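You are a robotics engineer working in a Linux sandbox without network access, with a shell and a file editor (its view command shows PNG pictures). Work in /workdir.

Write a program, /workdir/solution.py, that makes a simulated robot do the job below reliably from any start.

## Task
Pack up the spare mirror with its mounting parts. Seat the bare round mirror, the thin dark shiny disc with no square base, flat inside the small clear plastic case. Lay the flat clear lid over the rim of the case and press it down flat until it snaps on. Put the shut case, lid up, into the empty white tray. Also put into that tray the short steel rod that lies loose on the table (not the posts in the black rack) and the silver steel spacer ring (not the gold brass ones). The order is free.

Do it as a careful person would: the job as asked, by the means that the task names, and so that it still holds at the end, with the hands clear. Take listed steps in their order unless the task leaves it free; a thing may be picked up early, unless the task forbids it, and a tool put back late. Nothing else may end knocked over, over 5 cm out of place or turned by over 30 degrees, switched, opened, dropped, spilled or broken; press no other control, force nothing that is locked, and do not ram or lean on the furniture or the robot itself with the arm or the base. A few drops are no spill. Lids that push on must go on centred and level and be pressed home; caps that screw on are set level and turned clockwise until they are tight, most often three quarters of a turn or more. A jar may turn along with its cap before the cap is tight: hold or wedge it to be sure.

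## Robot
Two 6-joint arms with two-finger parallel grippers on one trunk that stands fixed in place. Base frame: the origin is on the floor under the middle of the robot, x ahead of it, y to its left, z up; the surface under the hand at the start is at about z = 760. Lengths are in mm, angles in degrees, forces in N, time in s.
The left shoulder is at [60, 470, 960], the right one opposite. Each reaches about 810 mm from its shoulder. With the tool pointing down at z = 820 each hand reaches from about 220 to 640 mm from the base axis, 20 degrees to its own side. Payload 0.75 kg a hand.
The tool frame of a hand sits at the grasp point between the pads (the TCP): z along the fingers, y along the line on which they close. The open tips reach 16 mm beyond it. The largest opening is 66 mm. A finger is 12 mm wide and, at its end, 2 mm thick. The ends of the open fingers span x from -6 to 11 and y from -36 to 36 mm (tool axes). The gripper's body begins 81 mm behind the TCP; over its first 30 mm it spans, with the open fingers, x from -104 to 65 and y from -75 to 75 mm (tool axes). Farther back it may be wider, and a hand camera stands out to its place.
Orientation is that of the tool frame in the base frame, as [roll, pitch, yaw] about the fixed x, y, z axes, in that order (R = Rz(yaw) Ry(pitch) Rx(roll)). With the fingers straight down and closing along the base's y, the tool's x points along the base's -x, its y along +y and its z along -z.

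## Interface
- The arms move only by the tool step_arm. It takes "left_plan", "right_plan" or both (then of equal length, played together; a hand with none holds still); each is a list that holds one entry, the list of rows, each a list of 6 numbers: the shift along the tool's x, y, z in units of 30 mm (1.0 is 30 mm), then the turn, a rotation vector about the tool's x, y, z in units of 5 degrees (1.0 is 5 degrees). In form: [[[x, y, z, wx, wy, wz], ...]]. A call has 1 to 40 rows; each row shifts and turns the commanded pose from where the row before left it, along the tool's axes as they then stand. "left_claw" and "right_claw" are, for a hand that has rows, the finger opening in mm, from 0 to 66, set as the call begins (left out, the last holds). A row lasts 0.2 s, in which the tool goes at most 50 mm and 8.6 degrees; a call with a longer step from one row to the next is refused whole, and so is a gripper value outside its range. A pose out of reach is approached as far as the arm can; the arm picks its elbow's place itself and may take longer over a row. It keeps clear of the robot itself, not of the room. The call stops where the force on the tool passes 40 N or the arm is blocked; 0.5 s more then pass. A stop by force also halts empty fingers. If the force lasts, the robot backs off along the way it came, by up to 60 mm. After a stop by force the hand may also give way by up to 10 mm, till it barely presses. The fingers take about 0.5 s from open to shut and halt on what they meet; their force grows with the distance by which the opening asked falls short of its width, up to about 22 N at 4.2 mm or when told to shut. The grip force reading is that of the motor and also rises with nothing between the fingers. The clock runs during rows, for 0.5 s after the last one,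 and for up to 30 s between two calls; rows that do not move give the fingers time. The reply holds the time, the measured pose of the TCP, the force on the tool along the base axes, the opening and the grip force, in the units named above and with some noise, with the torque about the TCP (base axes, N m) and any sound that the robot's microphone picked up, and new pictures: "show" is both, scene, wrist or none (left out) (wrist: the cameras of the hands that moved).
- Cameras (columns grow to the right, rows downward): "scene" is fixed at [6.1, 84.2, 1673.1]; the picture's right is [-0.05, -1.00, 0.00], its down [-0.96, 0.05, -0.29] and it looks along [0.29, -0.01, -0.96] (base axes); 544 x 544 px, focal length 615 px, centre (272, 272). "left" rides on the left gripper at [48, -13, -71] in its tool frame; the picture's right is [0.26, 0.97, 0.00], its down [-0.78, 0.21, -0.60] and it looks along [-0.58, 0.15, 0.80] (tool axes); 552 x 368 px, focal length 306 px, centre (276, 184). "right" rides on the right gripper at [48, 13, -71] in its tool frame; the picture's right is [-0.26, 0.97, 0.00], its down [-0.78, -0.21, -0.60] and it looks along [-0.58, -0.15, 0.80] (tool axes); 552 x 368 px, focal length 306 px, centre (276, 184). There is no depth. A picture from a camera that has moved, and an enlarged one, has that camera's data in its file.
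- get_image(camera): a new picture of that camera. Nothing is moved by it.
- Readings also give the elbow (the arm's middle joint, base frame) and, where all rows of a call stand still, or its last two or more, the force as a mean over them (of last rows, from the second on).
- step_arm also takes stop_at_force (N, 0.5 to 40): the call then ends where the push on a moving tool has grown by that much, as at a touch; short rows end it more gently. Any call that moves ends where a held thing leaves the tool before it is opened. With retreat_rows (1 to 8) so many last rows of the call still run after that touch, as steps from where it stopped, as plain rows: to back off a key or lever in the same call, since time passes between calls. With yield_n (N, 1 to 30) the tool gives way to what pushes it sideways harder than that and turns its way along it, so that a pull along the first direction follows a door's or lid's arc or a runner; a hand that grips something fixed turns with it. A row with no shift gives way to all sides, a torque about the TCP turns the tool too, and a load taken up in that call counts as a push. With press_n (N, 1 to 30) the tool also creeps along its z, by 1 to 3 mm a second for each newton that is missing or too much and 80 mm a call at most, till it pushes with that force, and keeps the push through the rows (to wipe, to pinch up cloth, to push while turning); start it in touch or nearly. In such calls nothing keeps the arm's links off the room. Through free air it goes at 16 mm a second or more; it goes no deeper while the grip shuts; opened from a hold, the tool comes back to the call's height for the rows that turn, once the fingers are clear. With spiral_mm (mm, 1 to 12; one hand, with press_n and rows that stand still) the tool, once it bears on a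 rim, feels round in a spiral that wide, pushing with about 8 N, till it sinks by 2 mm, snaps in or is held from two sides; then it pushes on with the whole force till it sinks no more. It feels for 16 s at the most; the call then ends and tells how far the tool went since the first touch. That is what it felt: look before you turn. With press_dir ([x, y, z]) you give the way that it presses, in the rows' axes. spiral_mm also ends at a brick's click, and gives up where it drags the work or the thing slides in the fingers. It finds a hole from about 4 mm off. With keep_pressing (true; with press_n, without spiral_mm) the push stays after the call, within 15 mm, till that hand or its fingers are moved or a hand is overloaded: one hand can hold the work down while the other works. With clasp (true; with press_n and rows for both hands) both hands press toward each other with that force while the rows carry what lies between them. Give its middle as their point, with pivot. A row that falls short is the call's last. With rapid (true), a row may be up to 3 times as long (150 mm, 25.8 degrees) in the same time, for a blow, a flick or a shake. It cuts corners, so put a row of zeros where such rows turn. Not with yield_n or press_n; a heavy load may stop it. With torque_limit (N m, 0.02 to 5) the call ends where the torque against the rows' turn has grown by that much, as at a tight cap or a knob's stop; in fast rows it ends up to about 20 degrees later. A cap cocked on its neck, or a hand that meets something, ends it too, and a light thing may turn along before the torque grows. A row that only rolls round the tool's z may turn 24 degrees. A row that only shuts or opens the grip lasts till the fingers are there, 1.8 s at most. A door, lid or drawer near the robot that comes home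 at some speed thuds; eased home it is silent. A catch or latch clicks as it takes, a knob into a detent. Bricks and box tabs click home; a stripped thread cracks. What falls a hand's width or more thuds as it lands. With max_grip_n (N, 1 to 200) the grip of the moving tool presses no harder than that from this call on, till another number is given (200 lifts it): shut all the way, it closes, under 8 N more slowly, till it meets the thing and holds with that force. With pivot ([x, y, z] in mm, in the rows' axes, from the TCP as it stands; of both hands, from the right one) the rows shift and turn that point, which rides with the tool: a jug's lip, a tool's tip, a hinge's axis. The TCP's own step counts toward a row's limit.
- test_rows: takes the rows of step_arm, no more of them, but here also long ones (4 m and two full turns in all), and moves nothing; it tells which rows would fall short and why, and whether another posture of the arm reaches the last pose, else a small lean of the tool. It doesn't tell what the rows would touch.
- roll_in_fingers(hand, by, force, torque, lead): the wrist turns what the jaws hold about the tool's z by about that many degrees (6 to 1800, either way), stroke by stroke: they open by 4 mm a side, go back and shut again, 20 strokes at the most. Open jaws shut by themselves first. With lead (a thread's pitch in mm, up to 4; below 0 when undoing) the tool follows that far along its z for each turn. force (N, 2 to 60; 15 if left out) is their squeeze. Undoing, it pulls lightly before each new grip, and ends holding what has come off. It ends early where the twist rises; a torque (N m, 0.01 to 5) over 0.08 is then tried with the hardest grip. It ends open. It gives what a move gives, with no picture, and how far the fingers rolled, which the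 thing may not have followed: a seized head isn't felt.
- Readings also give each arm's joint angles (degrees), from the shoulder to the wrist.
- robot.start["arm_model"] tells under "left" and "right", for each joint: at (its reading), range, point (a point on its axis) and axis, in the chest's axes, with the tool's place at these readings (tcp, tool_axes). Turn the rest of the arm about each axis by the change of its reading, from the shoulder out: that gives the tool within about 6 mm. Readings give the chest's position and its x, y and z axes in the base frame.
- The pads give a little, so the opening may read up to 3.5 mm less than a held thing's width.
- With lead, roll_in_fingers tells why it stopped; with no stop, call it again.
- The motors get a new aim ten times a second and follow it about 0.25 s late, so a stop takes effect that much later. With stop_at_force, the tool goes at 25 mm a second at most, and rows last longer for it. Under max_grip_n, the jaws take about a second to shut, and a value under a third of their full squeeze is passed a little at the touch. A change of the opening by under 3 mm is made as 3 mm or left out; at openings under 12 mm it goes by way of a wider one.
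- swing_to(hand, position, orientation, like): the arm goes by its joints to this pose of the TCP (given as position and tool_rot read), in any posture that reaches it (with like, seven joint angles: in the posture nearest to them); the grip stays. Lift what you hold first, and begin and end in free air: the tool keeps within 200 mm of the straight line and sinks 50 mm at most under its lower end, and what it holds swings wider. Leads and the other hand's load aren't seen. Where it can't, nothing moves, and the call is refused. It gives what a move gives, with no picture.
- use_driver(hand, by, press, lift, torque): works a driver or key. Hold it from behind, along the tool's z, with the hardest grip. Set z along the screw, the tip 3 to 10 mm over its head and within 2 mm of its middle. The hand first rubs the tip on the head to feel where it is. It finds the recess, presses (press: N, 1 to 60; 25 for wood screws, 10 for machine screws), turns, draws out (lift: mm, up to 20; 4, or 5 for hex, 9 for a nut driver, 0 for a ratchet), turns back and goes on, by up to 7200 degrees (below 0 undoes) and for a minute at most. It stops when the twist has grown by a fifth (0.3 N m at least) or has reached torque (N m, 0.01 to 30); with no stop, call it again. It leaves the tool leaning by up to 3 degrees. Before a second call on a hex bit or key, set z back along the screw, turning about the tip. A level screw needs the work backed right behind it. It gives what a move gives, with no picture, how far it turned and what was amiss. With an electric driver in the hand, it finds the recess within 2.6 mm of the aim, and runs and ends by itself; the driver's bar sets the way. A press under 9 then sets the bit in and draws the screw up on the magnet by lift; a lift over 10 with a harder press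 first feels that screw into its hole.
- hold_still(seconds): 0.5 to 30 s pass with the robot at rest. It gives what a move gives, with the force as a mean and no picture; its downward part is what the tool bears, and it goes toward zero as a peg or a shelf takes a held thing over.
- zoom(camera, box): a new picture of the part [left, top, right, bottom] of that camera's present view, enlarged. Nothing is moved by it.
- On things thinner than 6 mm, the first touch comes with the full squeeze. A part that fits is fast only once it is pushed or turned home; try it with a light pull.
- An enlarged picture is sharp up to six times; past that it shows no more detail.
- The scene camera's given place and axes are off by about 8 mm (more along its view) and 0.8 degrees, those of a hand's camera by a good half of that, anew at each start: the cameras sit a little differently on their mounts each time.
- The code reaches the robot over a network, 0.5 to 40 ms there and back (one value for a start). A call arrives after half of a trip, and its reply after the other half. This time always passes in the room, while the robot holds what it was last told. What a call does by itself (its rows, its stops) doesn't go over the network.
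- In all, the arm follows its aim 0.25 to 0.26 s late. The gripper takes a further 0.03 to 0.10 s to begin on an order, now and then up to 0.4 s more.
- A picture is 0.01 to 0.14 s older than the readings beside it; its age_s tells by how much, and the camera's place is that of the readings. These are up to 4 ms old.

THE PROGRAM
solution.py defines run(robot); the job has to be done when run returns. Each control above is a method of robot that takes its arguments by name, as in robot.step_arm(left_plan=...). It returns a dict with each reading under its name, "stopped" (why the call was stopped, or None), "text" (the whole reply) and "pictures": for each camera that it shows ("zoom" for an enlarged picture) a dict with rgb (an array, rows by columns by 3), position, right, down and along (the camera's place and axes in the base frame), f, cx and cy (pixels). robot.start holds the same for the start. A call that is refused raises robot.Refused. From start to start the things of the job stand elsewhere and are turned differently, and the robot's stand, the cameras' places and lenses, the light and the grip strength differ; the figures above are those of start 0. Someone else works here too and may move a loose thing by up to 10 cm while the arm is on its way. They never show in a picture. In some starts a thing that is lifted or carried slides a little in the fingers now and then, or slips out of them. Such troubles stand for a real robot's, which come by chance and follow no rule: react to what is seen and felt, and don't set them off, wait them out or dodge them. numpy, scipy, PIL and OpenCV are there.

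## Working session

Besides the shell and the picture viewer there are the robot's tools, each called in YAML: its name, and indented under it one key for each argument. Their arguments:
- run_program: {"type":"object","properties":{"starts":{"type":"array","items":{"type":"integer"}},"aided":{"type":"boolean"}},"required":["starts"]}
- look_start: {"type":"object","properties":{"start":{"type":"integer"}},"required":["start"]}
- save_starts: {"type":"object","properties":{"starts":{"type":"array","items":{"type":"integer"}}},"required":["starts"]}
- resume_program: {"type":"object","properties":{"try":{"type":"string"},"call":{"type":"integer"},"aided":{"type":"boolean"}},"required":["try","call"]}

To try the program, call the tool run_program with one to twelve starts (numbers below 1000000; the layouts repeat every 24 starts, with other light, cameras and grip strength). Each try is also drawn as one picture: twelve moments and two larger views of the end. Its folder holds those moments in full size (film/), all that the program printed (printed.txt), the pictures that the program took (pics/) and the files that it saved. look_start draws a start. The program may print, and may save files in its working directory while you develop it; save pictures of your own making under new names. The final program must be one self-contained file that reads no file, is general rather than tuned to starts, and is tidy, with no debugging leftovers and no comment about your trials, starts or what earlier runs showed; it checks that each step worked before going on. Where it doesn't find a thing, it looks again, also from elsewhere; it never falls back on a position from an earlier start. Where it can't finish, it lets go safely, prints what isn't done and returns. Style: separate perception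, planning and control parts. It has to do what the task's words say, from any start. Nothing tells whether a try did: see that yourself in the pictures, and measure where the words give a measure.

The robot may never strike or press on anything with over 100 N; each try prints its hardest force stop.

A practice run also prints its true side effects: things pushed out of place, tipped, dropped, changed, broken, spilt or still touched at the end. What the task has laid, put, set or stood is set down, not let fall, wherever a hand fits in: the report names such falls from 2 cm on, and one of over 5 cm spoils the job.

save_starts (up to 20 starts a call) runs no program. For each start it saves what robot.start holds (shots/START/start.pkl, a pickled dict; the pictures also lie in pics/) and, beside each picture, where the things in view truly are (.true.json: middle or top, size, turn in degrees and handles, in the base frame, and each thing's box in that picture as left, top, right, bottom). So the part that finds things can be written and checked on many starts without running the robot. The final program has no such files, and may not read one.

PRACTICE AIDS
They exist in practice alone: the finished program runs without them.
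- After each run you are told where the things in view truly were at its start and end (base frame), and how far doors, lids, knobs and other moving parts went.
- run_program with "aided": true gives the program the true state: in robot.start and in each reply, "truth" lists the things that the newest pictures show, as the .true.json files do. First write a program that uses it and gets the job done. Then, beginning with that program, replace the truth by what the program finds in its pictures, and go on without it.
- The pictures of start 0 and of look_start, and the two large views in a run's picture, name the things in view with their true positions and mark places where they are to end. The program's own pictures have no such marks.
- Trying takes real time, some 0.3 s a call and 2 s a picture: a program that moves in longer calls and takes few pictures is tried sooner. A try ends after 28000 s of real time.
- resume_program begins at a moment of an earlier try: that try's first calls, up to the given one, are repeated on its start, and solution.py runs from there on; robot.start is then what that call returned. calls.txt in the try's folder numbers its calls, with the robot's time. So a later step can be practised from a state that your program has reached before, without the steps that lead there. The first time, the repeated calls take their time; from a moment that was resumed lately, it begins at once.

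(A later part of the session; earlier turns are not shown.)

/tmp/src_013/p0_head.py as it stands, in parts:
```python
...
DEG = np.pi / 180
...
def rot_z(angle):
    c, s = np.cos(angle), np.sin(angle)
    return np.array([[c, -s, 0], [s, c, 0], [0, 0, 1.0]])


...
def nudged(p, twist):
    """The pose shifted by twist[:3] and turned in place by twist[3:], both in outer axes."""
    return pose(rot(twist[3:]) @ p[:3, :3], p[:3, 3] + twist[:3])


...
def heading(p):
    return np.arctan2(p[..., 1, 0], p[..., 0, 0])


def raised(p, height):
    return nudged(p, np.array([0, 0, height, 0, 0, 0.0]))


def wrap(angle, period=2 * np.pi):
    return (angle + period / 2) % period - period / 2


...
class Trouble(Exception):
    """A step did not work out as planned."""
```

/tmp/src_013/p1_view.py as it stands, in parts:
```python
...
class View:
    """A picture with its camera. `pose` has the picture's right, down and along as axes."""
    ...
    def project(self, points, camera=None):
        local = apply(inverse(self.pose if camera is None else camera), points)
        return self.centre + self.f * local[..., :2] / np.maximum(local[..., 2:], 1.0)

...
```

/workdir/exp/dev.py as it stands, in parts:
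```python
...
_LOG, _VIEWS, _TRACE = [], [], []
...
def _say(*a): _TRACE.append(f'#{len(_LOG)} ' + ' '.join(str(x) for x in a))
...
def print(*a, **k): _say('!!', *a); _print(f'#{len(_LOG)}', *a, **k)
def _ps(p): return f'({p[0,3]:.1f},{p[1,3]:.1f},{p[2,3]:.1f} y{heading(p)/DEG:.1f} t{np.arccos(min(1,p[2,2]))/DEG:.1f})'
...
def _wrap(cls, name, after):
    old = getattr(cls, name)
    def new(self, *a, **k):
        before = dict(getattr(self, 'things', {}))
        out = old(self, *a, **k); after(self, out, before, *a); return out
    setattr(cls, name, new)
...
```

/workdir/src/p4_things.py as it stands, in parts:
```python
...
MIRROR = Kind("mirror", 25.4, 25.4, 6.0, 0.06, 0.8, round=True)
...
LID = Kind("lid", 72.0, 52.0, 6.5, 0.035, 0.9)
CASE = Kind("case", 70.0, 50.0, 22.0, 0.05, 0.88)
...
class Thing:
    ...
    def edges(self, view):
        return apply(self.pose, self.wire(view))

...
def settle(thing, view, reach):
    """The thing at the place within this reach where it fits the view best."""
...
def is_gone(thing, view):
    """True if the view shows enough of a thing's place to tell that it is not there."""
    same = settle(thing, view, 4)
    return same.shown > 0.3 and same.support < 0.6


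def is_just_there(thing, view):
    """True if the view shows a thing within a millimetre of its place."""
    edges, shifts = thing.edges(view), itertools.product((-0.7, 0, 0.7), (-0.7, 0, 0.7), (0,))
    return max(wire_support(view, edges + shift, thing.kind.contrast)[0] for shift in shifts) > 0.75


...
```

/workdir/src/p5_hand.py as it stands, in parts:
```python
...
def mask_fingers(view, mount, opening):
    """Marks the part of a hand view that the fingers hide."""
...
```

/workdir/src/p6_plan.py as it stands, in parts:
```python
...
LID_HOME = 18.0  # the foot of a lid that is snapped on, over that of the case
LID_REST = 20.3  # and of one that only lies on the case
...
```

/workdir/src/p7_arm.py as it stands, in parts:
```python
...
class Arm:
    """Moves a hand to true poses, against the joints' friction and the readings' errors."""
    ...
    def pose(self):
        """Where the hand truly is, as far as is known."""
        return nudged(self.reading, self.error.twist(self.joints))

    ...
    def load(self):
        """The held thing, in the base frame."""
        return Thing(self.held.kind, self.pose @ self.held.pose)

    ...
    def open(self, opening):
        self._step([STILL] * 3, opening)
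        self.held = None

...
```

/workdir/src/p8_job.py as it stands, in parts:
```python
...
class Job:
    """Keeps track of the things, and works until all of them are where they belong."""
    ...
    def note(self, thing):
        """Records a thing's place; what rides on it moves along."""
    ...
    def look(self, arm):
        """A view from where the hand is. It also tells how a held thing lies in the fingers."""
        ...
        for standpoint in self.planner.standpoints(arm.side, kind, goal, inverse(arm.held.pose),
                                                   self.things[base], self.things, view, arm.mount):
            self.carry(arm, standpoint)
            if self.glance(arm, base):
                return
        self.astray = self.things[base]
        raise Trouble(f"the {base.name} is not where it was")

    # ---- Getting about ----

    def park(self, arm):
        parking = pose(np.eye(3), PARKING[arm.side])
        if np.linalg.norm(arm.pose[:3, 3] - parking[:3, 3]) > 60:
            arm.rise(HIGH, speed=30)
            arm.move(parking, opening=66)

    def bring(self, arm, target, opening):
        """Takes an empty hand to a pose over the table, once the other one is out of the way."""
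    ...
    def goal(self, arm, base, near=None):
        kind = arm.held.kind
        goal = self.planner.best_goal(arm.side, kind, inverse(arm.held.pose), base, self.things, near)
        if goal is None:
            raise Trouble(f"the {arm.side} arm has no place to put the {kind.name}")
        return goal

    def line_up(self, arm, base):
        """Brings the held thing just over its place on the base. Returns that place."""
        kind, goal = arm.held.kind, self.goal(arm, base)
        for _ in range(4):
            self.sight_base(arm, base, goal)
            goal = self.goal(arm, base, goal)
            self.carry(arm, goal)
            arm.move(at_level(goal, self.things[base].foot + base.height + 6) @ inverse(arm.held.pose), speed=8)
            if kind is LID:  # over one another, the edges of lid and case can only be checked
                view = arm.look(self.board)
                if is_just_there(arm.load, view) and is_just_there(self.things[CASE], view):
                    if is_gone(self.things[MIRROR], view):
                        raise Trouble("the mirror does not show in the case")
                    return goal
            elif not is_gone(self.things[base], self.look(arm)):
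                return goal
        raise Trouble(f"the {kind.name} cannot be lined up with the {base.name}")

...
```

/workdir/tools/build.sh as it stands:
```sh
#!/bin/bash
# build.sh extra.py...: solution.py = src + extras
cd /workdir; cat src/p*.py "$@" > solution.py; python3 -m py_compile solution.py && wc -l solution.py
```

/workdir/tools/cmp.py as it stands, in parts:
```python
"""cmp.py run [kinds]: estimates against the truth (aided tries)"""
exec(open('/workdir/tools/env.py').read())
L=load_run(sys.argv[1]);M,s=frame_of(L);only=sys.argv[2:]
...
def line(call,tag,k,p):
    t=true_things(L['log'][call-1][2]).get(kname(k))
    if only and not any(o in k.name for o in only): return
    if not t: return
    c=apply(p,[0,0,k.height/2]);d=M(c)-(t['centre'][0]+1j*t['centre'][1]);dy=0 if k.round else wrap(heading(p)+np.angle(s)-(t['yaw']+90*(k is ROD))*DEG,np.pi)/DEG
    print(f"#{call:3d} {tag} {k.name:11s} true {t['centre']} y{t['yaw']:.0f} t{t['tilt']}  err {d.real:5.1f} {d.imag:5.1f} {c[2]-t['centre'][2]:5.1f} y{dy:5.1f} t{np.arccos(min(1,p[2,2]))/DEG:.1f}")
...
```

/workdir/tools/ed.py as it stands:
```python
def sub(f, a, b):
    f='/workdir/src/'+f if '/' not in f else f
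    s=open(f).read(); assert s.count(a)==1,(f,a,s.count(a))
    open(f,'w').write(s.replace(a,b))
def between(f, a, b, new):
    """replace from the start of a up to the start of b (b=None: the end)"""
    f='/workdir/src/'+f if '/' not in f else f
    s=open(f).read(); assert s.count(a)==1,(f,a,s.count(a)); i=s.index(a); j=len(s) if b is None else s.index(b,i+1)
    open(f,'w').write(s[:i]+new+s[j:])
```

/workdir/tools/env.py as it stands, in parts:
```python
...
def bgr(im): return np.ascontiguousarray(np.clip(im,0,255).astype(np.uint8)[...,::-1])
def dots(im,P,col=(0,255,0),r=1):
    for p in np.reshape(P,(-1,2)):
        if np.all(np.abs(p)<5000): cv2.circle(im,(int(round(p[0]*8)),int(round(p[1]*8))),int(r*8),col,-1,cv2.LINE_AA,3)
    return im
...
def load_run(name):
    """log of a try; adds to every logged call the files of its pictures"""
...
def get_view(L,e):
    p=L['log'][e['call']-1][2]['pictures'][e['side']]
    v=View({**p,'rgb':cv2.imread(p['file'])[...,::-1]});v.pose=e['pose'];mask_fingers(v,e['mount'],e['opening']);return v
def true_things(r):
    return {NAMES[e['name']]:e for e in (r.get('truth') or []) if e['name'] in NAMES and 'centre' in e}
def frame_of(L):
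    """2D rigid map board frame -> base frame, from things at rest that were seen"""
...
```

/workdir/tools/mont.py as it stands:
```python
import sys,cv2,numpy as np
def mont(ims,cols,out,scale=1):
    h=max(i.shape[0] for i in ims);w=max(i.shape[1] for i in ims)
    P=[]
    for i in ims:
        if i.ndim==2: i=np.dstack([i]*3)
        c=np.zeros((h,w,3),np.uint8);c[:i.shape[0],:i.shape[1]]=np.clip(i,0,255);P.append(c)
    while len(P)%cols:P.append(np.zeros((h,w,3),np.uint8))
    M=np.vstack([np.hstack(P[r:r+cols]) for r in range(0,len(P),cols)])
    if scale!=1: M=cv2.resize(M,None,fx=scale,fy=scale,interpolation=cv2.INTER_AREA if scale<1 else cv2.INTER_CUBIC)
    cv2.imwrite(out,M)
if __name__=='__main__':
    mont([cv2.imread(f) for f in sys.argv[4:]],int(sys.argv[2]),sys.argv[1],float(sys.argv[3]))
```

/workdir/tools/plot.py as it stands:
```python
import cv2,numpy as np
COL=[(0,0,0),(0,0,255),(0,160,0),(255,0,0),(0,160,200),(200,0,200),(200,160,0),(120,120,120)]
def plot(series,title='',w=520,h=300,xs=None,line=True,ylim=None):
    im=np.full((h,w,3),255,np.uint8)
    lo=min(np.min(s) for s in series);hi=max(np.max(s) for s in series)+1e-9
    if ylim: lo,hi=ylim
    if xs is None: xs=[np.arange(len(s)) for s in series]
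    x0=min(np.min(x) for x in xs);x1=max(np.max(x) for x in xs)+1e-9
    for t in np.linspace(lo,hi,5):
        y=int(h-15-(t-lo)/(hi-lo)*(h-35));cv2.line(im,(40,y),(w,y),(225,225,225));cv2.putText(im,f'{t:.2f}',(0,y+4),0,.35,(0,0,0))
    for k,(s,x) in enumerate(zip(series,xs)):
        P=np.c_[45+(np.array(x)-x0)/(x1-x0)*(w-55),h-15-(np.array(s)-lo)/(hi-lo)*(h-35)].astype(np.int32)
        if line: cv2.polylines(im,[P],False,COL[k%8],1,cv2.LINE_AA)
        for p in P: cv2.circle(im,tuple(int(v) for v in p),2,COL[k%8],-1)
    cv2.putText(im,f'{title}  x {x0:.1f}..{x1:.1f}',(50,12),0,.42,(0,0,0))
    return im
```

View /workdir/v/a.png

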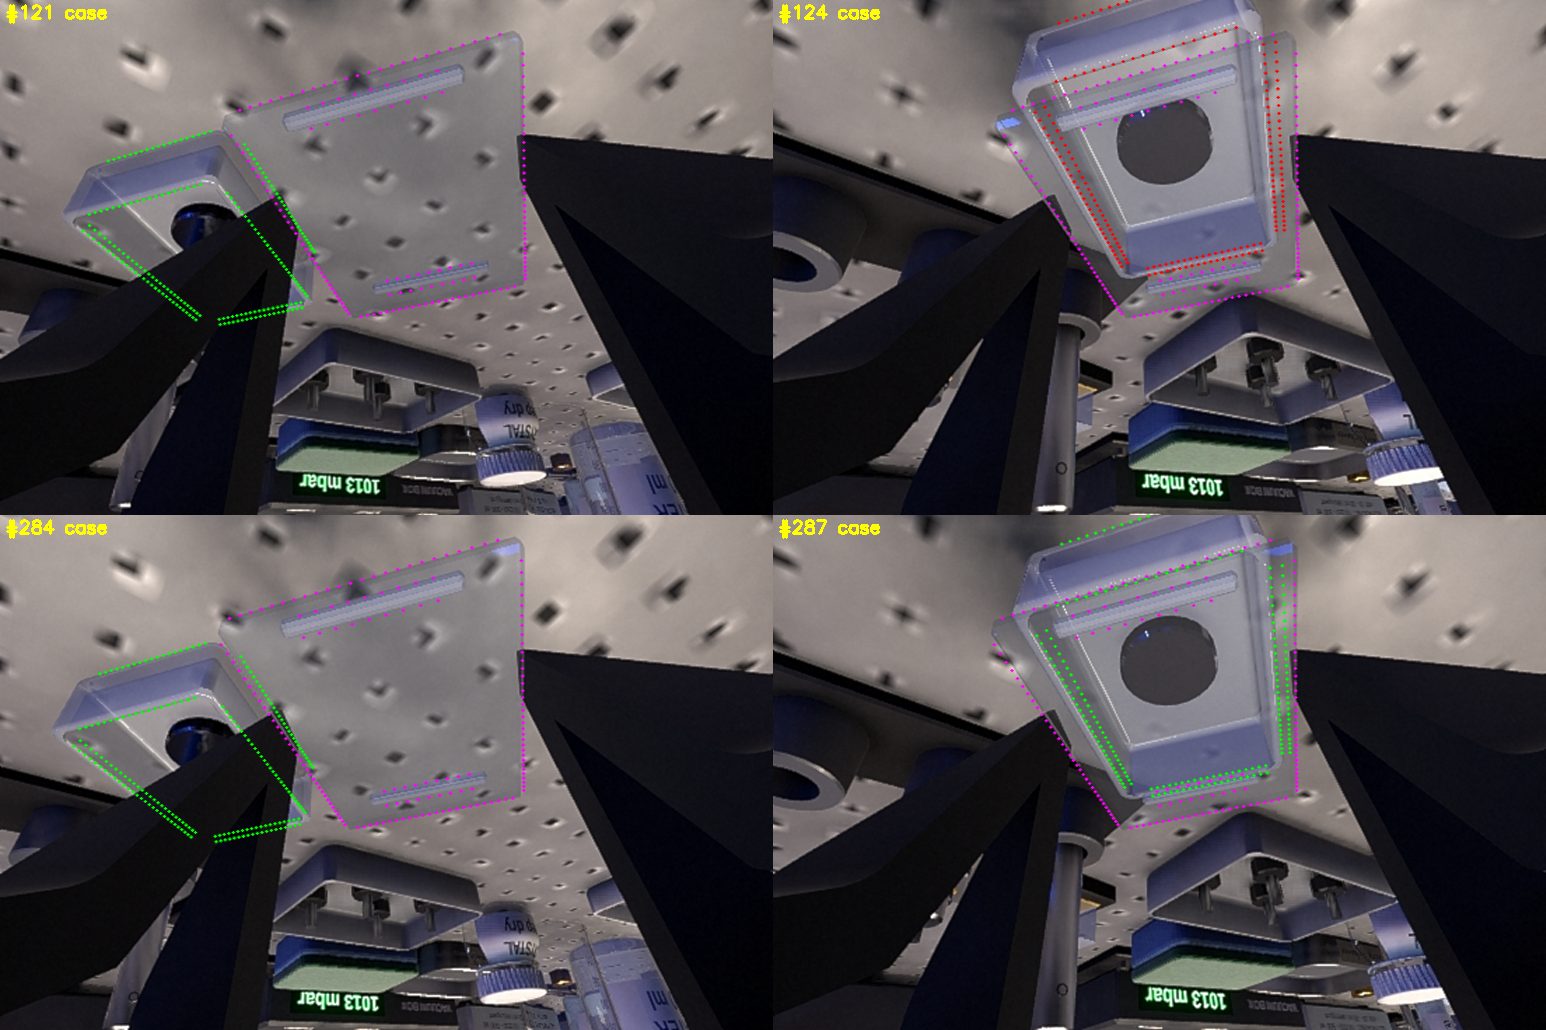

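```bash
cd /workdir; cat > /tmp/m2.py <<'EOF'
exec(open('/workdir/tools/env.py').read())
import os
rng=np.random.default_rng(0)
D=[]
for d in sorted(glob.glob('/workdir/runs/0*')):
    L=load_run(os.path.basename(d)); M,s=frame_of(L); prev=None
    for e in L['views']:
        if e.get('kind')=='case' and e.get('load') and e['load'][0]=='lid' and np.linalg.norm(e['load'][1][:2,3]-e['thing'][:2,3])<8:
            t=true_things(L['log'][e['call']-1][2]).get('CASE')
            if not t: continue
            p=L['log'][e['call']-1][2]['pictures'][e['side']]
            # truth in board frame
            a=M((0,0)); z=(t['centre'][0]+1j*t['centre'][1]-a)/s
            D.append((os.path.basename(d),e,p,(z.real,z.imag),t['yaw']*DEG-np.angle(s)))
pickle.dump(D,open('/tmp/over.pkl','wb')); print(len(D))
EOF
python3 /tmp/m2.py
cat > /tmp/m3.py <<'EOF'
exec(open('/workdir/tools/env.py').read())
D=pickle.load(open('/tmp/over.pkl','rb'))
def view_of(e,p):
    v=View({**p,'rgb':cv2.imread(p['file'])[...,::-1]});v.pose=e['pose'];mask_fingers(v,e['mount'],e['opening']);return v
def hide_edges(v,thing,w):
    ends=v.project(thing.edges(v)); mid=ends.mean(1); d=(ends[:,1]-ends[:,0])*2.7
    for m,t in zip(mid,d): cv2.line(v.valid,tuple(np.rint(m-t).astype(int)),tuple(np.rint(m+t).astype(int)),0,w)
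for name,e,p,xy,yaw in D:
    out=[]
    for w in (0,3,5):
        v=view_of(e,p)
        if w: hide_edges(v,Thing(LID,e['load'][1]),w)
        r=[]
        for dx,dy in ((0,0),(2,1),(-1,-2)):
            s=settle(Thing(CASE,nudged(e['thing'],np.r_[dx,dy,0,0,0,0.])),v,5); r.append(s)
        sp=max(np.linalg.norm(a.xy-r[0].xy) for a in r)
        loc=rot_z(yaw)[:2,:2].T@(r[0].xy-xy)
        out.append(f"| {loc[0]:4.1f} {loc[1]:4.1f} y{wrap(r[0].yaw-yaw,np.pi)/DEG:4.1f} sp{sp:.1f} s{r[0].support:.2f} v{r[0].shown:.2f}")
    loc=rot_z(yaw)[:2,:2].T@(e['thing'][:2,3]-xy)
    print(f"{name[2:]:10s}#{e['call']:<4d} old {loc[0]:4.1f} {loc[1]:4.1f} y{wrap(heading(e['thing'])-yaw,np.pi)/DEG:4.1f}",*out)
EOF
python3 /tmp/m3.py
```

```text
36
6_start10 #71   old  0.2  0.7 y-0.9 | -0.2  0.2 y 0.1 sp0.0 s0.99 v1.00 | -0.1  0.2 y 0.1 sp0.1 s0.99 v0.92 | -0.1  0.2 y 0.1 sp1.5 s0.99 v0.91
6_start11 #89   old  0.5  0.4 y 0.9 |  0.7 -0.2 y-0.2 sp0.0 s1.00 v1.00 |  0.8 -0.2 y-0.2 sp0.0 s1.00 v0.92 |  0.8 -0.2 y-0.1 sp0.0 s0.99 v0.91
6_start12 #58   old -0.0  0.0 y 0.7 |  0.1  0.1 y 0.6 sp0.0 s0.99 v0.99 |  0.1  0.1 y 0.6 sp0.0 s0.99 v0.91 | -0.4  0.1 y 0.6 sp0.3 s0.96 v0.91
6_start4  #73   old -0.4  0.0 y 0.5 | -0.3  0.2 y 0.2 sp0.0 s0.98 v1.00 | -0.7  0.2 y 0.3 sp0.2 s0.98 v0.92 | -0.5  0.2 y 0.3 sp0.1 s0.98 v0.92
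6_start8  #76   old -0.0 -0.4 y 0.7 | -0.8 -0.2 y 0.6 sp0.0 s0.98 v0.97 |  0.1 -0.2 y 0.5 sp0.0 s0.88 v0.88 |  0.1 -0.2 y 0.5 sp0.0 s0.88 v0.84
6_start9  #79   old  0.1 -0.2 y-0.2 |  0.6 -0.3 y-1.0 sp0.0 s0.93 v1.00 |  0.8 -0.3 y-0.8 sp0.0 s0.92 v0.91 |  0.9 -0.3 y-0.8 sp0.0 s0.93 v0.82
9_start13 #71   old -0.1  0.3 y 0.4 | -0.0  0.4 y 0.4 sp0.0 s0.96 v1.00 |  0.0  0.4 y 0.5 sp2.7 s0.96 v0.93 | -0.0  0.4 y 0.5 sp0.0 s0.93 v0.90
9_start14 #69   old  0.1  0.5 y 0.7 |  0.7  0.4 y 0.7 sp0.0 s0.95 v1.00 |  0.7  0.4 y 0.7 sp0.0 s0.94 v0.92 |  0.7  0.4 y 0.7 sp0.0 s0.94 v0.91
9_start15 #65   old  0.2 -0.0 y-0.3 |  0.1 -0.5 y-0.9 sp0.0 s0.87 v1.00 |  0.1 -0.5 y-0.9 sp0.0 s0.88 v0.94 |  0.0 -0.5 y-0.9 sp0.0 s0.89 v0.87
9_start16 #66   old  0.1  0.4 y-0.1 |  0.1 -0.2 y 0.4 sp0.0 s0.99 v1.00 |  0.1 -0.2 y 0.4 sp0.0 s0.98 v0.93 |  0.1 -0.2 y 0.3 sp0.0 s0.98 v0.85
9_start17 #91   old -0.0  0.4 y-0.3 | -0.4  0.3 y 0.4 sp0.0 s0.95 v1.00 | -0.1  0.4 y 0.5 sp0.3 s0.94 v0.91 | -0.3  0.3 y 0.4 sp0.4 s0.94 v0.91
9_start18 #71   old -0.1  0.8 y 0.1 |  0.6  0.7 y-0.2 sp0.0 s0.99 v0.96 |  0.4  0.7 y-0.2 sp0.0 s1.00 v0.89 |  0.6  0.7 y-0.2 sp0.1 s0.99 v0.73
9_start19 #140  old -0.1 -0.5 y 1.0 | -1.5 -0.2 y 0.5 sp1.7 s0.95 v0.98 |  0.2 -0.2 y 0.4 sp1.6 s0.91 v0.90 |  0.2 -0.2 y 0.5 sp0.0 s0.90 v0.90
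9_start9  #89   old  0.2  0.2 y-0.1 |  0.3 -0.2 y-0.4 sp0.0 s0.99 v1.00 |  0.2 -0.2 y-0.4 sp0.0 s0.98 v0.96 |  0.1 -0.2 y-0.4 sp0.0 s0.96 v0.83
0_start20 #2193 old  0.4  0.7 y-0.4 |  0.2  0.2 y-0.7 sp0.0 s1.00 v0.98 |  0.3  0.2 y-0.7 sp0.0 s1.00 v0.90 |  0.3  0.2 y-0.7 sp0.0 s1.00 v0.88
0_start21 #82   old  0.2 -0.0 y-0.8 |  0.5 -0.7 y 0.1 sp0.0 s0.99 v1.00 |  0.5 -0.7 y 0.1 sp0.0 s0.99 v0.99 |  0.5 -0.7 y 0.1 sp0.0 s0.98 v0.85
0_start22 #128  old  0.1  0.4 y 0.1 |  0.6  0.4 y 0.5 sp0.0 s0.99 v0.99 |  0.6  0.5 y 0.5 sp0.0 s0.99 v0.91 |  0.7  0.5 y 0.5 sp0.0 s0.99 v0.89
0_start23 #72   old -0.0 -0.5 y-0.8 | -0.3 -0.3 y-0.0 sp0.1 s0.99 v1.00 | -0.5 -0.3 y 0.1 sp0.0 s0.98 v0.92 | -0.4 -0.3 y 0.1 sp0.0 s0.98 v0.92
0_start24 #51   old  0.1  0.3 y-0.0 |  0.1  0.2 y-0.1 sp0.0 s0.98 v1.00 |  0.3  0.2 y-0.1 sp0.2 s0.98 v0.92 |  0.2  0.2 y-0.1 sp0.0 s0.98 v0.91
0_start25 #53   old  0.2  0.2 y-0.5 |  0.4  0.2 y-0.3 sp0.0 s0.96 v0.97 |  0.4  0.2 y-0.4 sp0.0 s0.95 v0.93 |  0.3  0.2 y-0.4 sp0.0 s0.95 v0.83
0_start26 #72   old -1.0  0.1 y 0.4 | -1.0  0.2 y 0.4 sp0.0 s0.98 v0.95 | -1.1  0.3 y 0.5 sp0.0 s0.98 v0.83 | -1.2  0.3 y 0.4 sp0.0 s0.97 v0.66
0_start27 #91   old -0.6 -1.0 y-0.8 | -0.1 -0.2 y 0.2 sp0.0 s0.99 v1.00 | -0.2 -0.2 y 0.2 sp0.0 s0.99 v0.94 | -0.3 -0.2 y 0.3 sp0.0 s0.99 v0.91
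0_start28 #98   old -0.5 -1.0 y-0.5 | -0.1 -0.3 y 0.4 sp0.0 s0.99 v1.00 | -0.2 -0.3 y 0.4 sp0.1 s0.99 v0.92 | -0.2 -0.3 y 0.4 sp0.4 s0.99 v0.91
0_start29 #74   old  0.3 -0.0 y 0.8 |  0.3 -0.8 y 0.1 sp0.0 s0.89 v1.00 |  0.3 -0.8 y 0.1 sp0.1 s0.89 v0.92 |  0.3 -0.8 y 0.1 sp0.0 s0.88 v0.89
1_start19 #120  old  0.2  0.0 y-0.0 |  0.2 -0.1 y-0.2 sp0.0 s0.98 v1.00 | -0.5 -0.1 y-0.2 sp0.0 s0.98 v0.90 | -0.6 -0.1 y-0.2 sp0.0 s0.98 v0.85
1_start20 #70   old  0.2  0.2 y 0.4 | -0.1 -0.3 y-0.4 sp0.0 s0.99 v0.96 | -0.0 -0.3 y-0.4 sp0.0 s0.99 v0.88 |  0.1 -0.2 y-0.3 sp0.0 s0.99 v0.88
1_start22 #124  old  0.3  2.3 y 0.3 |  0.5 -0.2 y 0.6 sp0.0 s0.99 v0.95 |  0.5 -0.2 y 0.6 sp0.0 s0.99 v0.95 |  0.5 -0.2 y 0.6 sp0.0 s0.99 v0.95
1_start22 #131  old  0.4  2.3 y 0.4 |  0.7  0.3 y 0.4 sp0.0 s0.99 v0.98 |  1.0  0.3 y 0.4 sp0.9 s1.00 v0.82 |  1.5  0.3 y 0.5 sp2.3 s0.99 v0.81
1_start22 #138  old  0.3  2.3 y 0.3 |  0.6  0.1 y 0.4 sp0.0 s0.99 v0.95 |  0.6  0.1 y 0.4 sp0.0 s0.99 v0.95 |  0.6  0.1 y 0.4 sp0.0 s0.99 v0.95
1_start22 #145  old  0.3  2.3 y 0.4 |  0.4 -0.0 y 0.5 sp0.0 s1.00 v0.95 |  0.4 -0.0 y 0.5 sp0.0 s1.00 v0.95 |  0.4 -0.0 y 0.5 sp0.0 s1.00 v0.95
1_start22 #208  old  0.4  2.4 y 0.3 |  0.6 -0.1 y 0.5 sp0.0 s0.99 v0.95 |  0.6 -0.1 y 0.6 sp0.0 s0.99 v0.92 |  0.6 -0.1 y 0.5 sp1.0 s1.00 v0.87
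1_start22 #215  old  0.5  2.4 y 0.3 |  0.6  0.1 y 0.4 sp0.0 s0.99 v0.93 |  0.6  0.0 y 0.4 sp0.0 s0.99 v0.92 |  0.6  0.0 y 0.4 sp0.0 s0.99 v0.91
1_start22 #222  old  0.4  2.3 y 0.4 |  0.3 -0.0 y 0.3 sp0.0 s0.99 v0.97 |  1.4 -0.0 y 0.4 sp3.1 s0.94 v0.89 |  1.4 -0.0 y 0.3 sp0.0 s0.94 v0.83
1_start22 #229  old  0.4  2.3 y 0.3 |  0.6 -0.2 y 0.4 sp0.0 s0.99 v0.93 |  0.6 -0.2 y 0.4 sp0.0 s0.99 v0.93 |  0.6 -0.1 y 0.4 sp0.0 s0.99 v0.93
1_start22 #287  old  0.4  2.4 y 0.3 |  0.6 -0.1 y 0.4 sp0.0 s1.00 v0.96 |  0.7 -0.1 y 0.4 sp0.0 s0.99 v0.89 |  1.2 -0.1 y 0.4 sp0.0 s0.93 v0.86
1_start26 #71   old -0.2 -0.3 y-0.5 | -0.2 -0.1 y-0.4 sp0.0 s1.00 v1.00 | -0.3 -0.1 y-0.4 sp0.0 s0.99 v0.94 | -0.4 -0.1 y-0.4 sp0.0 s0.99 v0.91
```

```bash
cd /workdir; cat > /tmp/e7.py <<'EOF'
exec(open('/workdir/tools/ed.py').read())
between('p8_job.py','''            if kind is LID:  # over one another''','''        raise Trouble(f"the {kind.name} cannot be lined up''','''            if kind is LID and self.sight_through_lid(arm):
                return self.goal(arm, base, goal)
            if kind is not LID and not is_gone(self.things[base], self.look(arm)):
                return goal
''')
sub('p8_job.py','''    # ---- Getting about ----
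''','''    def sight_through_lid(self, arm):
        """Looks at case and mirror through the held lid. True if lid and case are both made out."""
        view = arm.look(self.board)
        case = settle(self.things[CASE], view, 4)
        if case.support < 0.8 or not is_just_there(arm.load, view):
            return False
        self.note(case)
        if is_gone(self.things[MIRROR], view):
            raise Trouble("the mirror does not show in the case")
        return True

    # ---- Getting about ----
''')
EOF
python3 /tmp/e7.py
cat >> exp/dev.py <<'EOF'
def _after_through(j, ok, before, arm):
    t, o = j.things[CASE], before[CASE]
    _say('  through lid', ok, _ps(t.pose), f'moved {np.linalg.norm(t.xy-o.xy):.1f} s{t.support:.2f}')
    _VIEWS[-1].update(kind='case', ok=ok, thing=t.pose, before=o.pose)
_wrap(Job, 'sight_through_lid', _after_through)
EOF
cat > exp/firm.py <<'EOF'
# ---- DEV: skip the gentle push, and do not hear the snap on odd tries
_p2 = Arm.press
def _p3(a, forces):
    forces = list(forces)
    if len(forces) > 4: return
    _p2(a, forces)
Arm.press = _p3
_pl = Job.press_lid
_DEAF = []
def _pl2(j, arm):
    sight = j.sight
    j.sight = lambda *a: None
    try: _pl(j, arm)
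    finally: del j.sight
    _say('snapped', j.shut)
    j.shut = False
    j.sight(arm, LID)
Job.press_lid = _pl2
EOF
tools/build.sh exp/dev.py exp/firm.py
```

```text
1982 solution.py
```

run_program:
  starts: [26,30]
  aided: true

```text
start 26: the program ran to its end; ended at 407 s after 243 calls; force stops 0; side effects: none; picture: runs/022_start26/film.png
truly, at the start (base frame, mm): round mirror middle [229.0, -107.0, 763.0], turned -36.0 degrees; edge case top [339.0, 78.0, 764.0], turned -126.0 degrees; clear optics case middle [339.0, 78.0, 771.0], turned -126.0 degrees; drying tray top [392.0, 219.0, 761.0], turned 86.0 degrees; steel post middle [448.0, -49.0, 766.0], turned -60.0 degrees; drying tray middle [392.0, 219.0, 769.0], turned 86.0 degrees; steel spacer middle [278.0, 3.0, 765.0], turned 42.0 degrees; optics case lid middle [350.0, -140.0, 763.0], turned -90.0 degrees; long optical post middle [510.0, -20.0, 803.0], turned -90.0 degrees; short optical post middle [510.0, -60.0, 791.0], turned -90.0 degrees; post rack middle [510.0, -80.0, 773.0], turned -90.0 degrees; upper mirror knob middle [517.0, -232.0, 862.0], turned to 0.0 degrees (shut 0.0, open 120.0); lid middle [535.0, 385.0, 943.0], turned -90.0 degrees; lower mirror knob middle [541.0, -208.0, 828.0], turned to 0.0 degrees (shut 0.0, open 120.0); lid middle [520.0, 210.0, 810.0], turned -90.0 degrees; thumbscrew middle [508.0, 87.0, 775.0], turned -90.0 degrees
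truly, at the end (base frame, mm): round mirror middle [397.0, 239.0, 771.0], turned 50.0 degrees; edge case top [394.0, 247.0, 768.0], turned 175.0 degrees; clear optics case middle [394.0, 247.0, 775.0], turned 175.0 degrees; drying tray top [392.0, 219.0, 761.0], turned 86.0 degrees; steel post middle [413.0, 185.0, 770.0], turned -4.0 degrees; drying tray middle [392.0, 219.0, 769.0], turned 86.0 degrees; steel spacer middle [374.0, 189.0, 769.0], turned 112.0 degrees; waveplate lever middle [564.0, -428.0, 854.0], turned to -0.0 degrees (shut 0.0, open 46.0); cured mirror middle [483.0, -400.0, 768.0], turned -98.0 degrees; hex key middle [485.0, -540.0, 762.0], turned -90.0 degrees; upper mirror knob middle [517.0, -232.0, 862.0], turned to 0.0 degrees (shut 0.0, open 120.0); filter wheel middle [584.0, -618.0, 845.0], turned to 0.0 degrees (shut 0.0, open 270.0); optics case lid middle [394.0, 247.0, 787.0], turned 176.0 degrees; lower mirror knob middle [541.0, -208.0, 828.0], turned to 0.0 degrees (shut 0.0, open 120.0); lab beaker middle [535.0, 290.0, 807.0], turned -90.0 degrees; lid middle [520.0, 210.0, 810.0], turned -90.0 degrees
truly, parts that move: upper mirror knob turns from 0 (shut) to 120 (open) degrees: 0 at the start, 0 to 0 on the way, 0 at the end; lower mirror knob turns from 0 (shut) to 120 (open) degrees: 0 at the start, 0 to 0 on the way, 0 at the end; waveplate lever turns from 0 (shut) to 46 (open) degrees: -0 at the start, -0 to -0 on the way, -0 at the end; filter wheel turns from 0 (shut) to 270 (open) degrees: 0 at the start, 0 to 0 on the way, 0 at the end
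#39 the mirror is not where it was
#243 the job is done
calls 243 pics 68 cpu 19

start 30: the program ran to its end; ended at 446 s after 270 calls; force stops 0; side effects: none; picture: runs/022_start30/film.png
truly, at the start (base frame, mm): round mirror middle [293.0, -100.0, 763.0], turned 147.0 degrees; edge case top [424.0, -81.0, 764.0], turned -93.0 degrees; clear optics case middle [424.0, -81.0, 771.0], turned -93.0 degrees; drying tray top [380.0, 182.0, 761.0], turned 168.0 degrees; steel post middle [357.0, 80.0, 766.0], turned 104.0 degrees; drying tray middle [380.0, 182.0, 769.0], turned 168.0 degrees; steel spacer middle [291.0, 23.0, 765.0], turned 114.0 degrees; lid middle [535.0, 385.0, 943.0], turned -90.0 degrees; lid middle [520.0, 210.0, 810.0], turned -90.0 degrees; optics case lid middle [350.0, -140.0, 763.0], turned -90.0 degrees; upper mirror knob middle [517.0, -232.0, 862.0], turned to 0.0 degrees (shut 0.0, open 120.0); long optical post middle [510.0, -20.0, 803.0], turned -90.0 degrees; short optical post middle [510.0, -60.0, 791.0], turned -90.0 degrees; crystal jar middle [520.0, 210.0, 786.0], turned -90.0 degrees; lab beaker middle [535.0, 290.0, 807.0], turned -90.0 degrees; thumbscrew middle [508.0, 133.0, 775.0], turned -90.0 degrees
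truly, at the end (base frame, mm): round mirror middle [268.0, -49.0, 767.0], turned -65.0 degrees; edge case top [269.0, -42.0, 764.0], turned 180.0 degrees; clear optics case middle [269.0, -42.0, 771.0], turned 180.0 degrees; drying tray top [380.0, 182.0, 761.0], turned 168.0 degrees; steel post middle [357.0, 214.0, 770.0], turned 79.0 degrees; drying tray middle [380.0, 182.0, 769.0], turned 168.0 degrees; steel spacer middle [345.0, 172.0, 769.0], turned 58.0 degrees; waveplate lever middle [564.0, -428.0, 854.0], turned to -0.0 degrees (shut 0.0, open 46.0); deionised water bottle middle [535.0, 385.0, 854.0], turned -90.0 degrees; cured mirror middle [483.0, -400.0, 768.0], turned -98.0 degrees; hex key middle [485.0, -540.0, 762.0], turned -90.0 degrees; upper mirror knob middle [517.0, -232.0, 862.0], turned to 0.0 degrees (shut 0.0, open 120.0); filter wheel middle [584.0, -618.0, 845.0], turned to 0.0 degrees (shut 0.0, open 270.0); lab beaker middle [535.0, 290.0, 807.0], turned -90.0 degrees; lower mirror knob middle [541.0, -208.0, 828.0], turned to 0.0 degrees (shut 0.0, open 120.0); lid middle [520.0, 210.0, 810.0], turned -90.0 degrees
truly, parts that move: upper mirror knob turns from 0 (shut) to 120 (open) degrees: 0 at the start, 0 to 0 on the way, 0 at the end; lower mirror knob turns from 0 (shut) to 120 (open) degrees: 0 at the start, 0 to 0 on the way, 0 at the end; waveplate lever turns from 0 (shut) to 46 (open) degrees: -0 at the start, -0 to -0 on the way, -0 at the end; filter wheel turns from 0 (shut) to 270 (open) degrees: 0 at the start, 0 to 0 on the way, 0 at the end
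#112 the case is not where it was
#159 the lid is not where it was
#192 the lid is nowhere to be seen
#268 the lid is nowhere to be seen
#270 the lid is not snapped on; the case is not in the tray
calls 270 pics 92 cpu 30
```

```bash
cd /workdir; grep -v 'lowered' runs/022_start26/trace.txt | cut -c1-190 | awk -F'[# ]' '$2>=85 && $2<=150'; echo =======;  grep -v 'lowered' runs/022_start30/trace.txt | cut -c1-190 | awk -F'[# ]' '$2<=200'
```

```text
#86   held lid (8.0,-0.0,-2.3 y0.6 t0.3) w51.3 
#88   held lid (7.9,0.1,-2.4 y0.6 t0.3) w51.3 
#88   r sees case: (334.3,-1.1,760.0 y-60.2 t0.0) moved 0.2 s0.98 v0.45 hand (293.3,-57.5,799.6 y-60.7 t0.4) 
#91   is_just_there lid True
#91   is_gone mirror False
#91   through lid True (334.2,-1.1,760.0 y-60.0 t0.0) moved 0.2 s0.98
#115    {}  F [-3.4, -4.2, 14.8] p [344.8, 2.7, 803.9]
#116    {'heard': 'snap'}  F [8.9, 16.5, 26.9] p [345.2, 2.5, 802.6]
#117    {}  F [6.9, 11.1, 1.6] p [345.0, 2.6, 803.0]
#119 snapped True
#120   r sees lid: NO hand (328.8,15.6,810.5 y-60.6 t0.6) 
#122   r sees lid: (333.2,-0.6,780.3 y-59.4 t0.0) moved 1.9 s0.94 v1.00 hand (311.8,46.9,831.0 y-60.6 t0.6) 
#122 PLAN lid -> case left cost 1.8
#126   l sees lid: (333.1,-0.2,780.2 y-59.7 t0.0) moved 0.5 s0.97 v1.00 hand (325.5,25.5,797.1 y-59.6 t2.0) 
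#128   l sees lid: (333.0,-0.4,780.0 y-60.0 t0.0) moved 0.2 s0.96 v1.00 hand (329.0,6.8,786.9 y-59.7 t0.6) 
#131   grip w51.3
#133   lifts_case True
#143   l sees case: (335.9,-0.8,760.0 y-60.5 t0.0) moved 1.7 s1.00 v1.00 hand (323.9,22.2,801.6 y-59.7 t0.3) 
#143 PLAN case -> tray left cost 3.1
#145   l sees case: (336.0,-0.9,760.0 y-60.5 t0.0) moved 0.1 s1.00 v1.00 hand (327.7,12.9,807.5 y-60.7 t0.3) 
#147   l sees case: (335.8,-0.9,760.0 y-60.5 t0.0) moved 0.3 s0.99 v0.96 hand (336.7,-2.0,787.5 y-60.7 t0.2) 
=======
#10   spot tray: (370.9,178.3,760.0 y168.3 t0.0) s1.00
#10   spot case: (415.3,-84.7,760.0 y87.4 t0.0) s1.00
#10   spot lid: (340.9,-143.6,760.0 y90.2 t0.0) s1.00
#10   spot rod: (347.8,76.3,760.0 y14.3 t0.0) s0.99
#10   spot spacer ring: (282.0,19.1,760.0 y0.0 t0.0) s0.97
#10   spot mirror: (284.5,-104.0,760.0 y0.0 t0.0) s0.98
#10 PLAN case -> None right cost 6.7
#14   r sees case: (415.4,-84.6,760.0 y87.6 t0.0) moved 0.1 s1.00 v1.00 hand (413.5,-104.0,800.6 y87.4 t0.6) 
#16   r sees case: (415.3,-84.7,760.0 y86.7 t0.0) moved 0.1 s0.99 v1.00 hand (414.0,-84.8,785.5 y87.4 t0.1) 
#21   grip w49.4
#24   held case (-0.1,0.0,-6.3 y-0.0 t0.3) w49.4 
#32   r sees case: (260.0,-45.9,760.0 y0.5 t0.0) moved 0.5 s0.96 v1.00 hand (243.8,-44.8,807.4 y-0.2 t0.4) 
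#32 PLAN mirror -> case right cost 3.3
#34   r sees mirror: (283.9,-103.6,760.0 y0.0 t0.0) moved 0.7 s0.98 v1.00 hand (285.1,-103.6,808.1 y-59.9 t0.1) 
#36   r sees mirror: (284.0,-103.6,759.9 y0.0 t0.0) moved 0.1 s0.96 v1.00 hand (281.9,-103.4,767.8 y-60.2 t0.1) 
#40   grip w24.2
#42   held mirror (-0.3,0.0,-0.7 y0.0 t0.1) w24.2 
#44   held mirror (-0.3,0.0,-0.7 y0.0 t0.1) w24.2 
#44   r sees case: (260.0,-45.5,760.0 y-0.4 t0.0) moved 0.4 s1.00 v0.62 hand (259.9,-47.0,798.0 y90.8 t0.5) 
#47   held mirror (-0.3,0.0,-0.7 y0.0 t0.1) w24.2 
#47   is_gone case False
#55   r sees mirror: (259.7,-45.1,764.0 y89.7 t0.0) moved 0.4 s0.95 v1.00 hand (259.2,-45.3,806.9 y89.7 t0.2) 
#55 PLAN lid -> case right cost 0.9
#57   r sees lid: (341.2,-143.9,760.0 y89.9 t0.0) moved 0.4 s0.98 v1.00 hand (340.8,-165.1,807.6 y90.5 t0.7) 
#59   r sees lid: (341.1,-143.8,759.9 y90.1 t0.0) moved 0.1 s0.86 v1.00 hand (340.3,-152.5,768.9 y90.0 t0.4) 
#63   grip w51.5
#65   held lid (7.2,-0.1,-1.1 y-0.5 t0.3) w51.5 
#67   held lid (6.9,0.0,-0.8 y-0.8 t0.2) w51.5 
#67   r sees case: (259.8,-45.4,760.0 y0.8 t0.0) moved 0.2 s0.95 v0.48 hand (241.7,-104.4,802.8 y0.1 t0.2) 
#70   is_just_there lid True
#70   is_gone mirror False
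#70   through lid True (259.7,-45.7,760.0 y0.5 t0.0) moved 0.4 s0.92
#90    {}  F [1.5, 2.7, 16.4] p [273.1, -44.6, 805.0]
#91    {'heard': 'snap'}  F [4.9, 8.4, 27.9] p [273.3, -44.7, 804.0]
#92    {}  F [-4.6, -8.1, -3.5] p [273.0, -45.2, 804.4]
#94 snapped True
#95   r sees lid: (258.0,-46.4,780.3 y0.6 t0.0) moved 1.2 s0.95 v1.00 hand (243.2,-45.8,812.6 y1.4 t0.5) 
#95 PLAN lid -> case right cost 0.0
#97   r sees lid: (258.6,-46.4,780.2 y0.5 t0.0) moved 0.7 s0.97 v1.00 hand (234.3,-47.0,804.0 y0.7 t0.1) 
#99   r sees lid: (258.3,-46.4,780.0 y0.8 t0.0) moved 0.3 s0.93 v1.00 hand (250.5,-46.0,790.7 y0.6 t0.3) 
#103   grip w51.5
#105   lifts_case False
#106   held lid (8.4,-0.0,-1.9 y0.1 t0.7) w51.5 
#108   held lid (8.4,-0.0,-1.9 y0.1 t0.7) w51.5 
#108   r sees case: NO hand (240.6,-105.6,804.0 y0.7 t0.6) 
#110   held lid (8.4,-0.0,-1.8 y0.1 t0.7) w51.5 
#110   r sees case: NO hand (286.6,-106.2,798.8 y0.1 t0.8) 
#112   held lid (8.4,-0.1,-1.9 y0.2 t0.8) w51.5 
#112   r sees case: NO hand (263.6,13.1,800.5 y0.3 t0.9) 
#112 !! the case is not where it was
#114   held lid (8.4,-0.0,-1.9 y0.1 t0.7) w51.5 
#133   spot tray: (370.9,178.4,760.1 y168.3 t0.0) s1.00
#133   spot case: (336.2,-200.4,760.0 y0.3 t0.0) s0.99
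#133   spot lid: (340.2,-204.1,760.0 y0.4 t0.0) s0.99
#133   spot rod: (347.7,76.3,760.0 y14.3 t0.0) s1.00
#133   spot spacer ring: (282.0,19.2,760.0 y0.0 t0.0) s0.98
#133   spot mirror: (335.3,-206.8,764.0 y90.4 t0.0) s1.00
#133 PLAN case -> None right cost 7.6
#135   r sees case: (336.1,-200.2,760.0 y0.5 t0.0) moved 0.2 s0.99 v1.00 hand (320.7,-202.4,799.7 y0.5 t1.0) 
#137   r sees case: (336.1,-200.2,759.9 y0.5 t0.0) moved 0.0 s0.93 v1.00 hand (335.1,-201.8,783.7 y0.2 t0.6) 
#142   grip w49.4
#145   held case (-1.1,0.0,-6.2 y0.0 t0.5) w49.4 
#153   r sees case: (259.9,-45.9,760.0 y-0.1 t0.0) moved 0.5 s0.96 v1.00 hand (245.9,-44.8,807.8 y-0.0 t0.7) 
#153 PLAN lid -> case right cost 0.0
#155   r sees lid: NO hand (318.1,-201.9,808.4 y0.5 t0.6) 
#157   r sees lid: NO hand (282.1,-202.2,829.1 y0.5 t0.6) 
#159   r sees lid: NO hand (300.8,-202.7,824.0 y25.4 t0.6) 
#159 !! the lid is not where it was
#168   spot tray: (370.8,178.3,760.1 y168.3 t0.0) s1.00
#168   spot case: (260.0,-45.9,760.0 y-0.1 t0.0) s1.00
#168   spot lid: NO
#168   spot rod: (347.7,76.3,760.0 y14.3 t0.0) s1.00
#168   spot spacer ring: (282.0,19.2,760.0 y0.0 t0.0) s0.98
#168   spot mirror: (258.8,-53.0,764.0 y90.0 t0.0) s1.00
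#170   spot lid: NO
#172   spot lid: NO
#174   spot lid: NO
#180   spot lid: NO
#182   spot lid: NO
#184   spot lid: NO
#186   spot lid: NO
#190   spot lid: NO
#192   spot lid: NO
#192 !! the lid is nowhere to be seen
#192 PLAN spacer ring -> tray left cost 0.0
#196   l sees spacer ring: (281.8,19.3,760.0 y0.0 t0.0) moved 0.2 s0.98 v1.00 hand (284.0,25.5,795.9 y45.3 t1.4) 
#198   l sees spacer ring: (281.8,19.0,759.9 y0.0 t0.0) moved 0.2 s0.94 v1.00 hand (281.2,20.9,772.0 y44.9 t1.0) 
```

View /workdir/runs/022_start30/film.png

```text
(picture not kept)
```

```bash
cd /workdir; cat > /tmp/m4.py <<'EOF'
exec(open('/workdir/tools/env.py').read())
ims=[]
for run,call in (('022_start30',105),('022_start26',133)):
    L=load_run(run)
    e=[e for e in L['views'] if e['call']==call][0]
    v=get_view(L,e); lid=e['load'][1]
    st=[x for x in L['views'] if x.get('kind')=='case' and x['call']<call][-1]['thing']
    t=true_things(L['log'][call-1][2]); print({k:(x['centre'],x['tilt']) for k,x in t.items()}, lid[:3,3], st[:3,3])
    h=settle(Thing(CASE,raised(lid,-LID_HOME)),v,3); s=settle(Thing(CASE,st),v,3)
    print(h.support,h.shown,h.pose[:3,3],s.support,s.shown,s.pose[:3,3])
    k=1.5;im=bgr(cv2.resize(v.rgb,None,fx=k,fy=k,interpolation=cv2.INTER_CUBIC))
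    for th,col in ((h,(0,255,0)),(s,(0,0,255))): dots(im,(v.project(th.edges(v)).mean(1)+.5)*k-.5,col,1.1)
    ims.append(im)
mont(ims,2,'/workdir/v/a.png')
EOF
python3 /tmp/m4.py
```

```text
{'MIRROR': ([267.0, -49.0, 788.0], 0), 'CASE': ([268.0, -42.0, 792.0], 0), 'ROD': ([357.0, 80.0, 766.0], 0), 'TRAY': ([380.0, 182.0, 769.0], 0), 'SPACER': ([291.0, 23.0, 765.0], 0), 'LID': ([268.0, -42.0, 804.0], 0)} [258.01 -46.07 801.35] [259.69 -45.74 760.03]
0.7779113 0.9375 [258.1  -46.15 783.24] 0.7094579 1.0 [260.27 -44.5  760.05]
{'MIRROR': ([333.0, 2.0, 782.0], 1), 'CASE': ([338.0, 9.0, 786.0], 1), 'ROD': ([448.0, -49.0, 766.0], 0), 'TRAY': ([392.0, 219.0, 769.0], 0), 'SPACER': ([278.0, 3.0, 765.0], 0), 'LID': ([338.0, 9.0, 798.0], 1)} [331.33   1.17 795.43] [334.2   -1.14 760.01]
0.8925366 0.921875 [333.15   2.13 777.39] 0.783179 0.9739583333333334 [332.1   -2.74 760.03]
```

View /workdir/v/a.png

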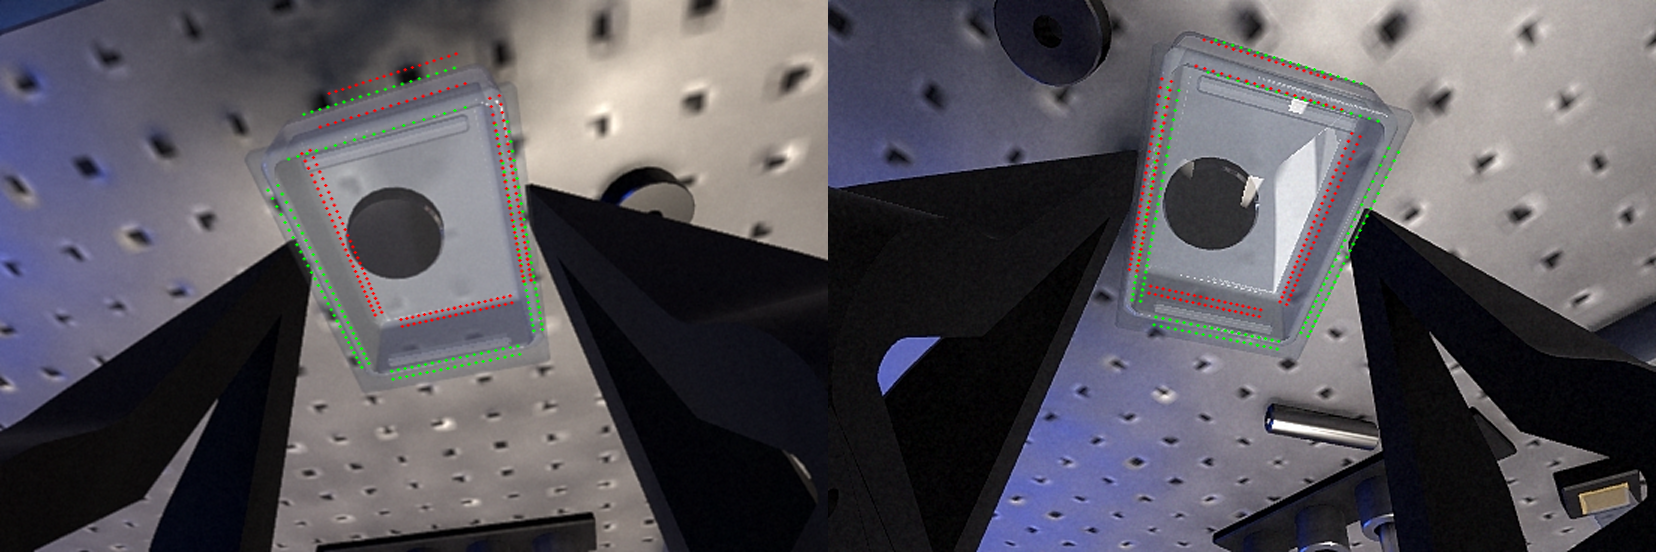

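```bash
cd /workdir; sed -i 's/-LID_HOME/-LID_REST/' /tmp/m4.py; python3 /tmp/m4.py; cat > /tmp/m5.py <<'EOF'
exec(open('/workdir/tools/env.py').read())
# the loose-lid case: views of a lid held over a standing case
D=pickle.load(open('/tmp/over.pkl','rb'))
for name,e,p,xy,yaw in D[:26]:
    v=View({**p,'rgb':cv2.imread(p['file'])[...,::-1]});v.pose=e['pose'];mask_fingers(v,e['mount'],e['opening'])
    lid=e['load'][1]
    print(f"{lid[2,3]-760:.0f}: {settle(Thing(CASE,raised(lid,-LID_REST)),v,3).support:.2f}/{settle(Thing(CASE,e['thing']),v,3).support:.2f}",end='  ')
EOF
python3 /tmp/m5.py
```

```text
{'MIRROR': ([267.0, -49.0, 788.0], 0), 'CASE': ([268.0, -42.0, 792.0], 0), 'ROD': ([357.0, 80.0, 766.0], 0), 'TRAY': ([380.0, 182.0, 769.0], 0), 'SPACER': ([291.0, 23.0, 765.0], 0), 'LID': ([268.0, -42.0, 804.0], 0)} [258.01 -46.07 801.35] [259.69 -45.74 760.03]
0.8594172 0.953125 [258.78 -46.18 781.08] 0.7094579 1.0 [260.27 -44.5  760.05]
{'MIRROR': ([333.0, 2.0, 782.0], 1), 'CASE': ([338.0, 9.0, 786.0], 1), 'ROD': ([448.0, -49.0, 766.0], 0), 'TRAY': ([392.0, 219.0, 769.0], 0), 'SPACER': ([278.0, 3.0, 765.0], 0), 'LID': ([338.0, 9.0, 798.0], 1)} [331.33   1.17 795.43] [334.2   -1.14 760.01]
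0.9982888 0.9375 [331.62   0.88 775.16] 0.783179 0.9739583333333334 [332.1   -2.74 760.03]
29: 0.72/0.99  28: 0.92/1.00  27: 0.87/0.99  28: 0.81/0.98  26: 0.88/0.98  26: 0.94/0.93  27: 0.79/0.96  27: 0.83/0.95  27: 0.81/0.87  27: 0.80/0.99  28: 0.60/0.95  25: 0.78/0.99  26: 0.78/0.92  27: 0.75/0.99  28: 0.91/1.00  26: 0.72/0.99  27: 0.88/0.99  28: 0.75/0.99  28: 0.79/0.98  27: 0.73/0.96  25: 0.85/0.98  29: 0.81/0.99  28: 0.68/0.99  27: 0.72/0.89  28: 0.82/0.98  27: 0.90/0.99  
```

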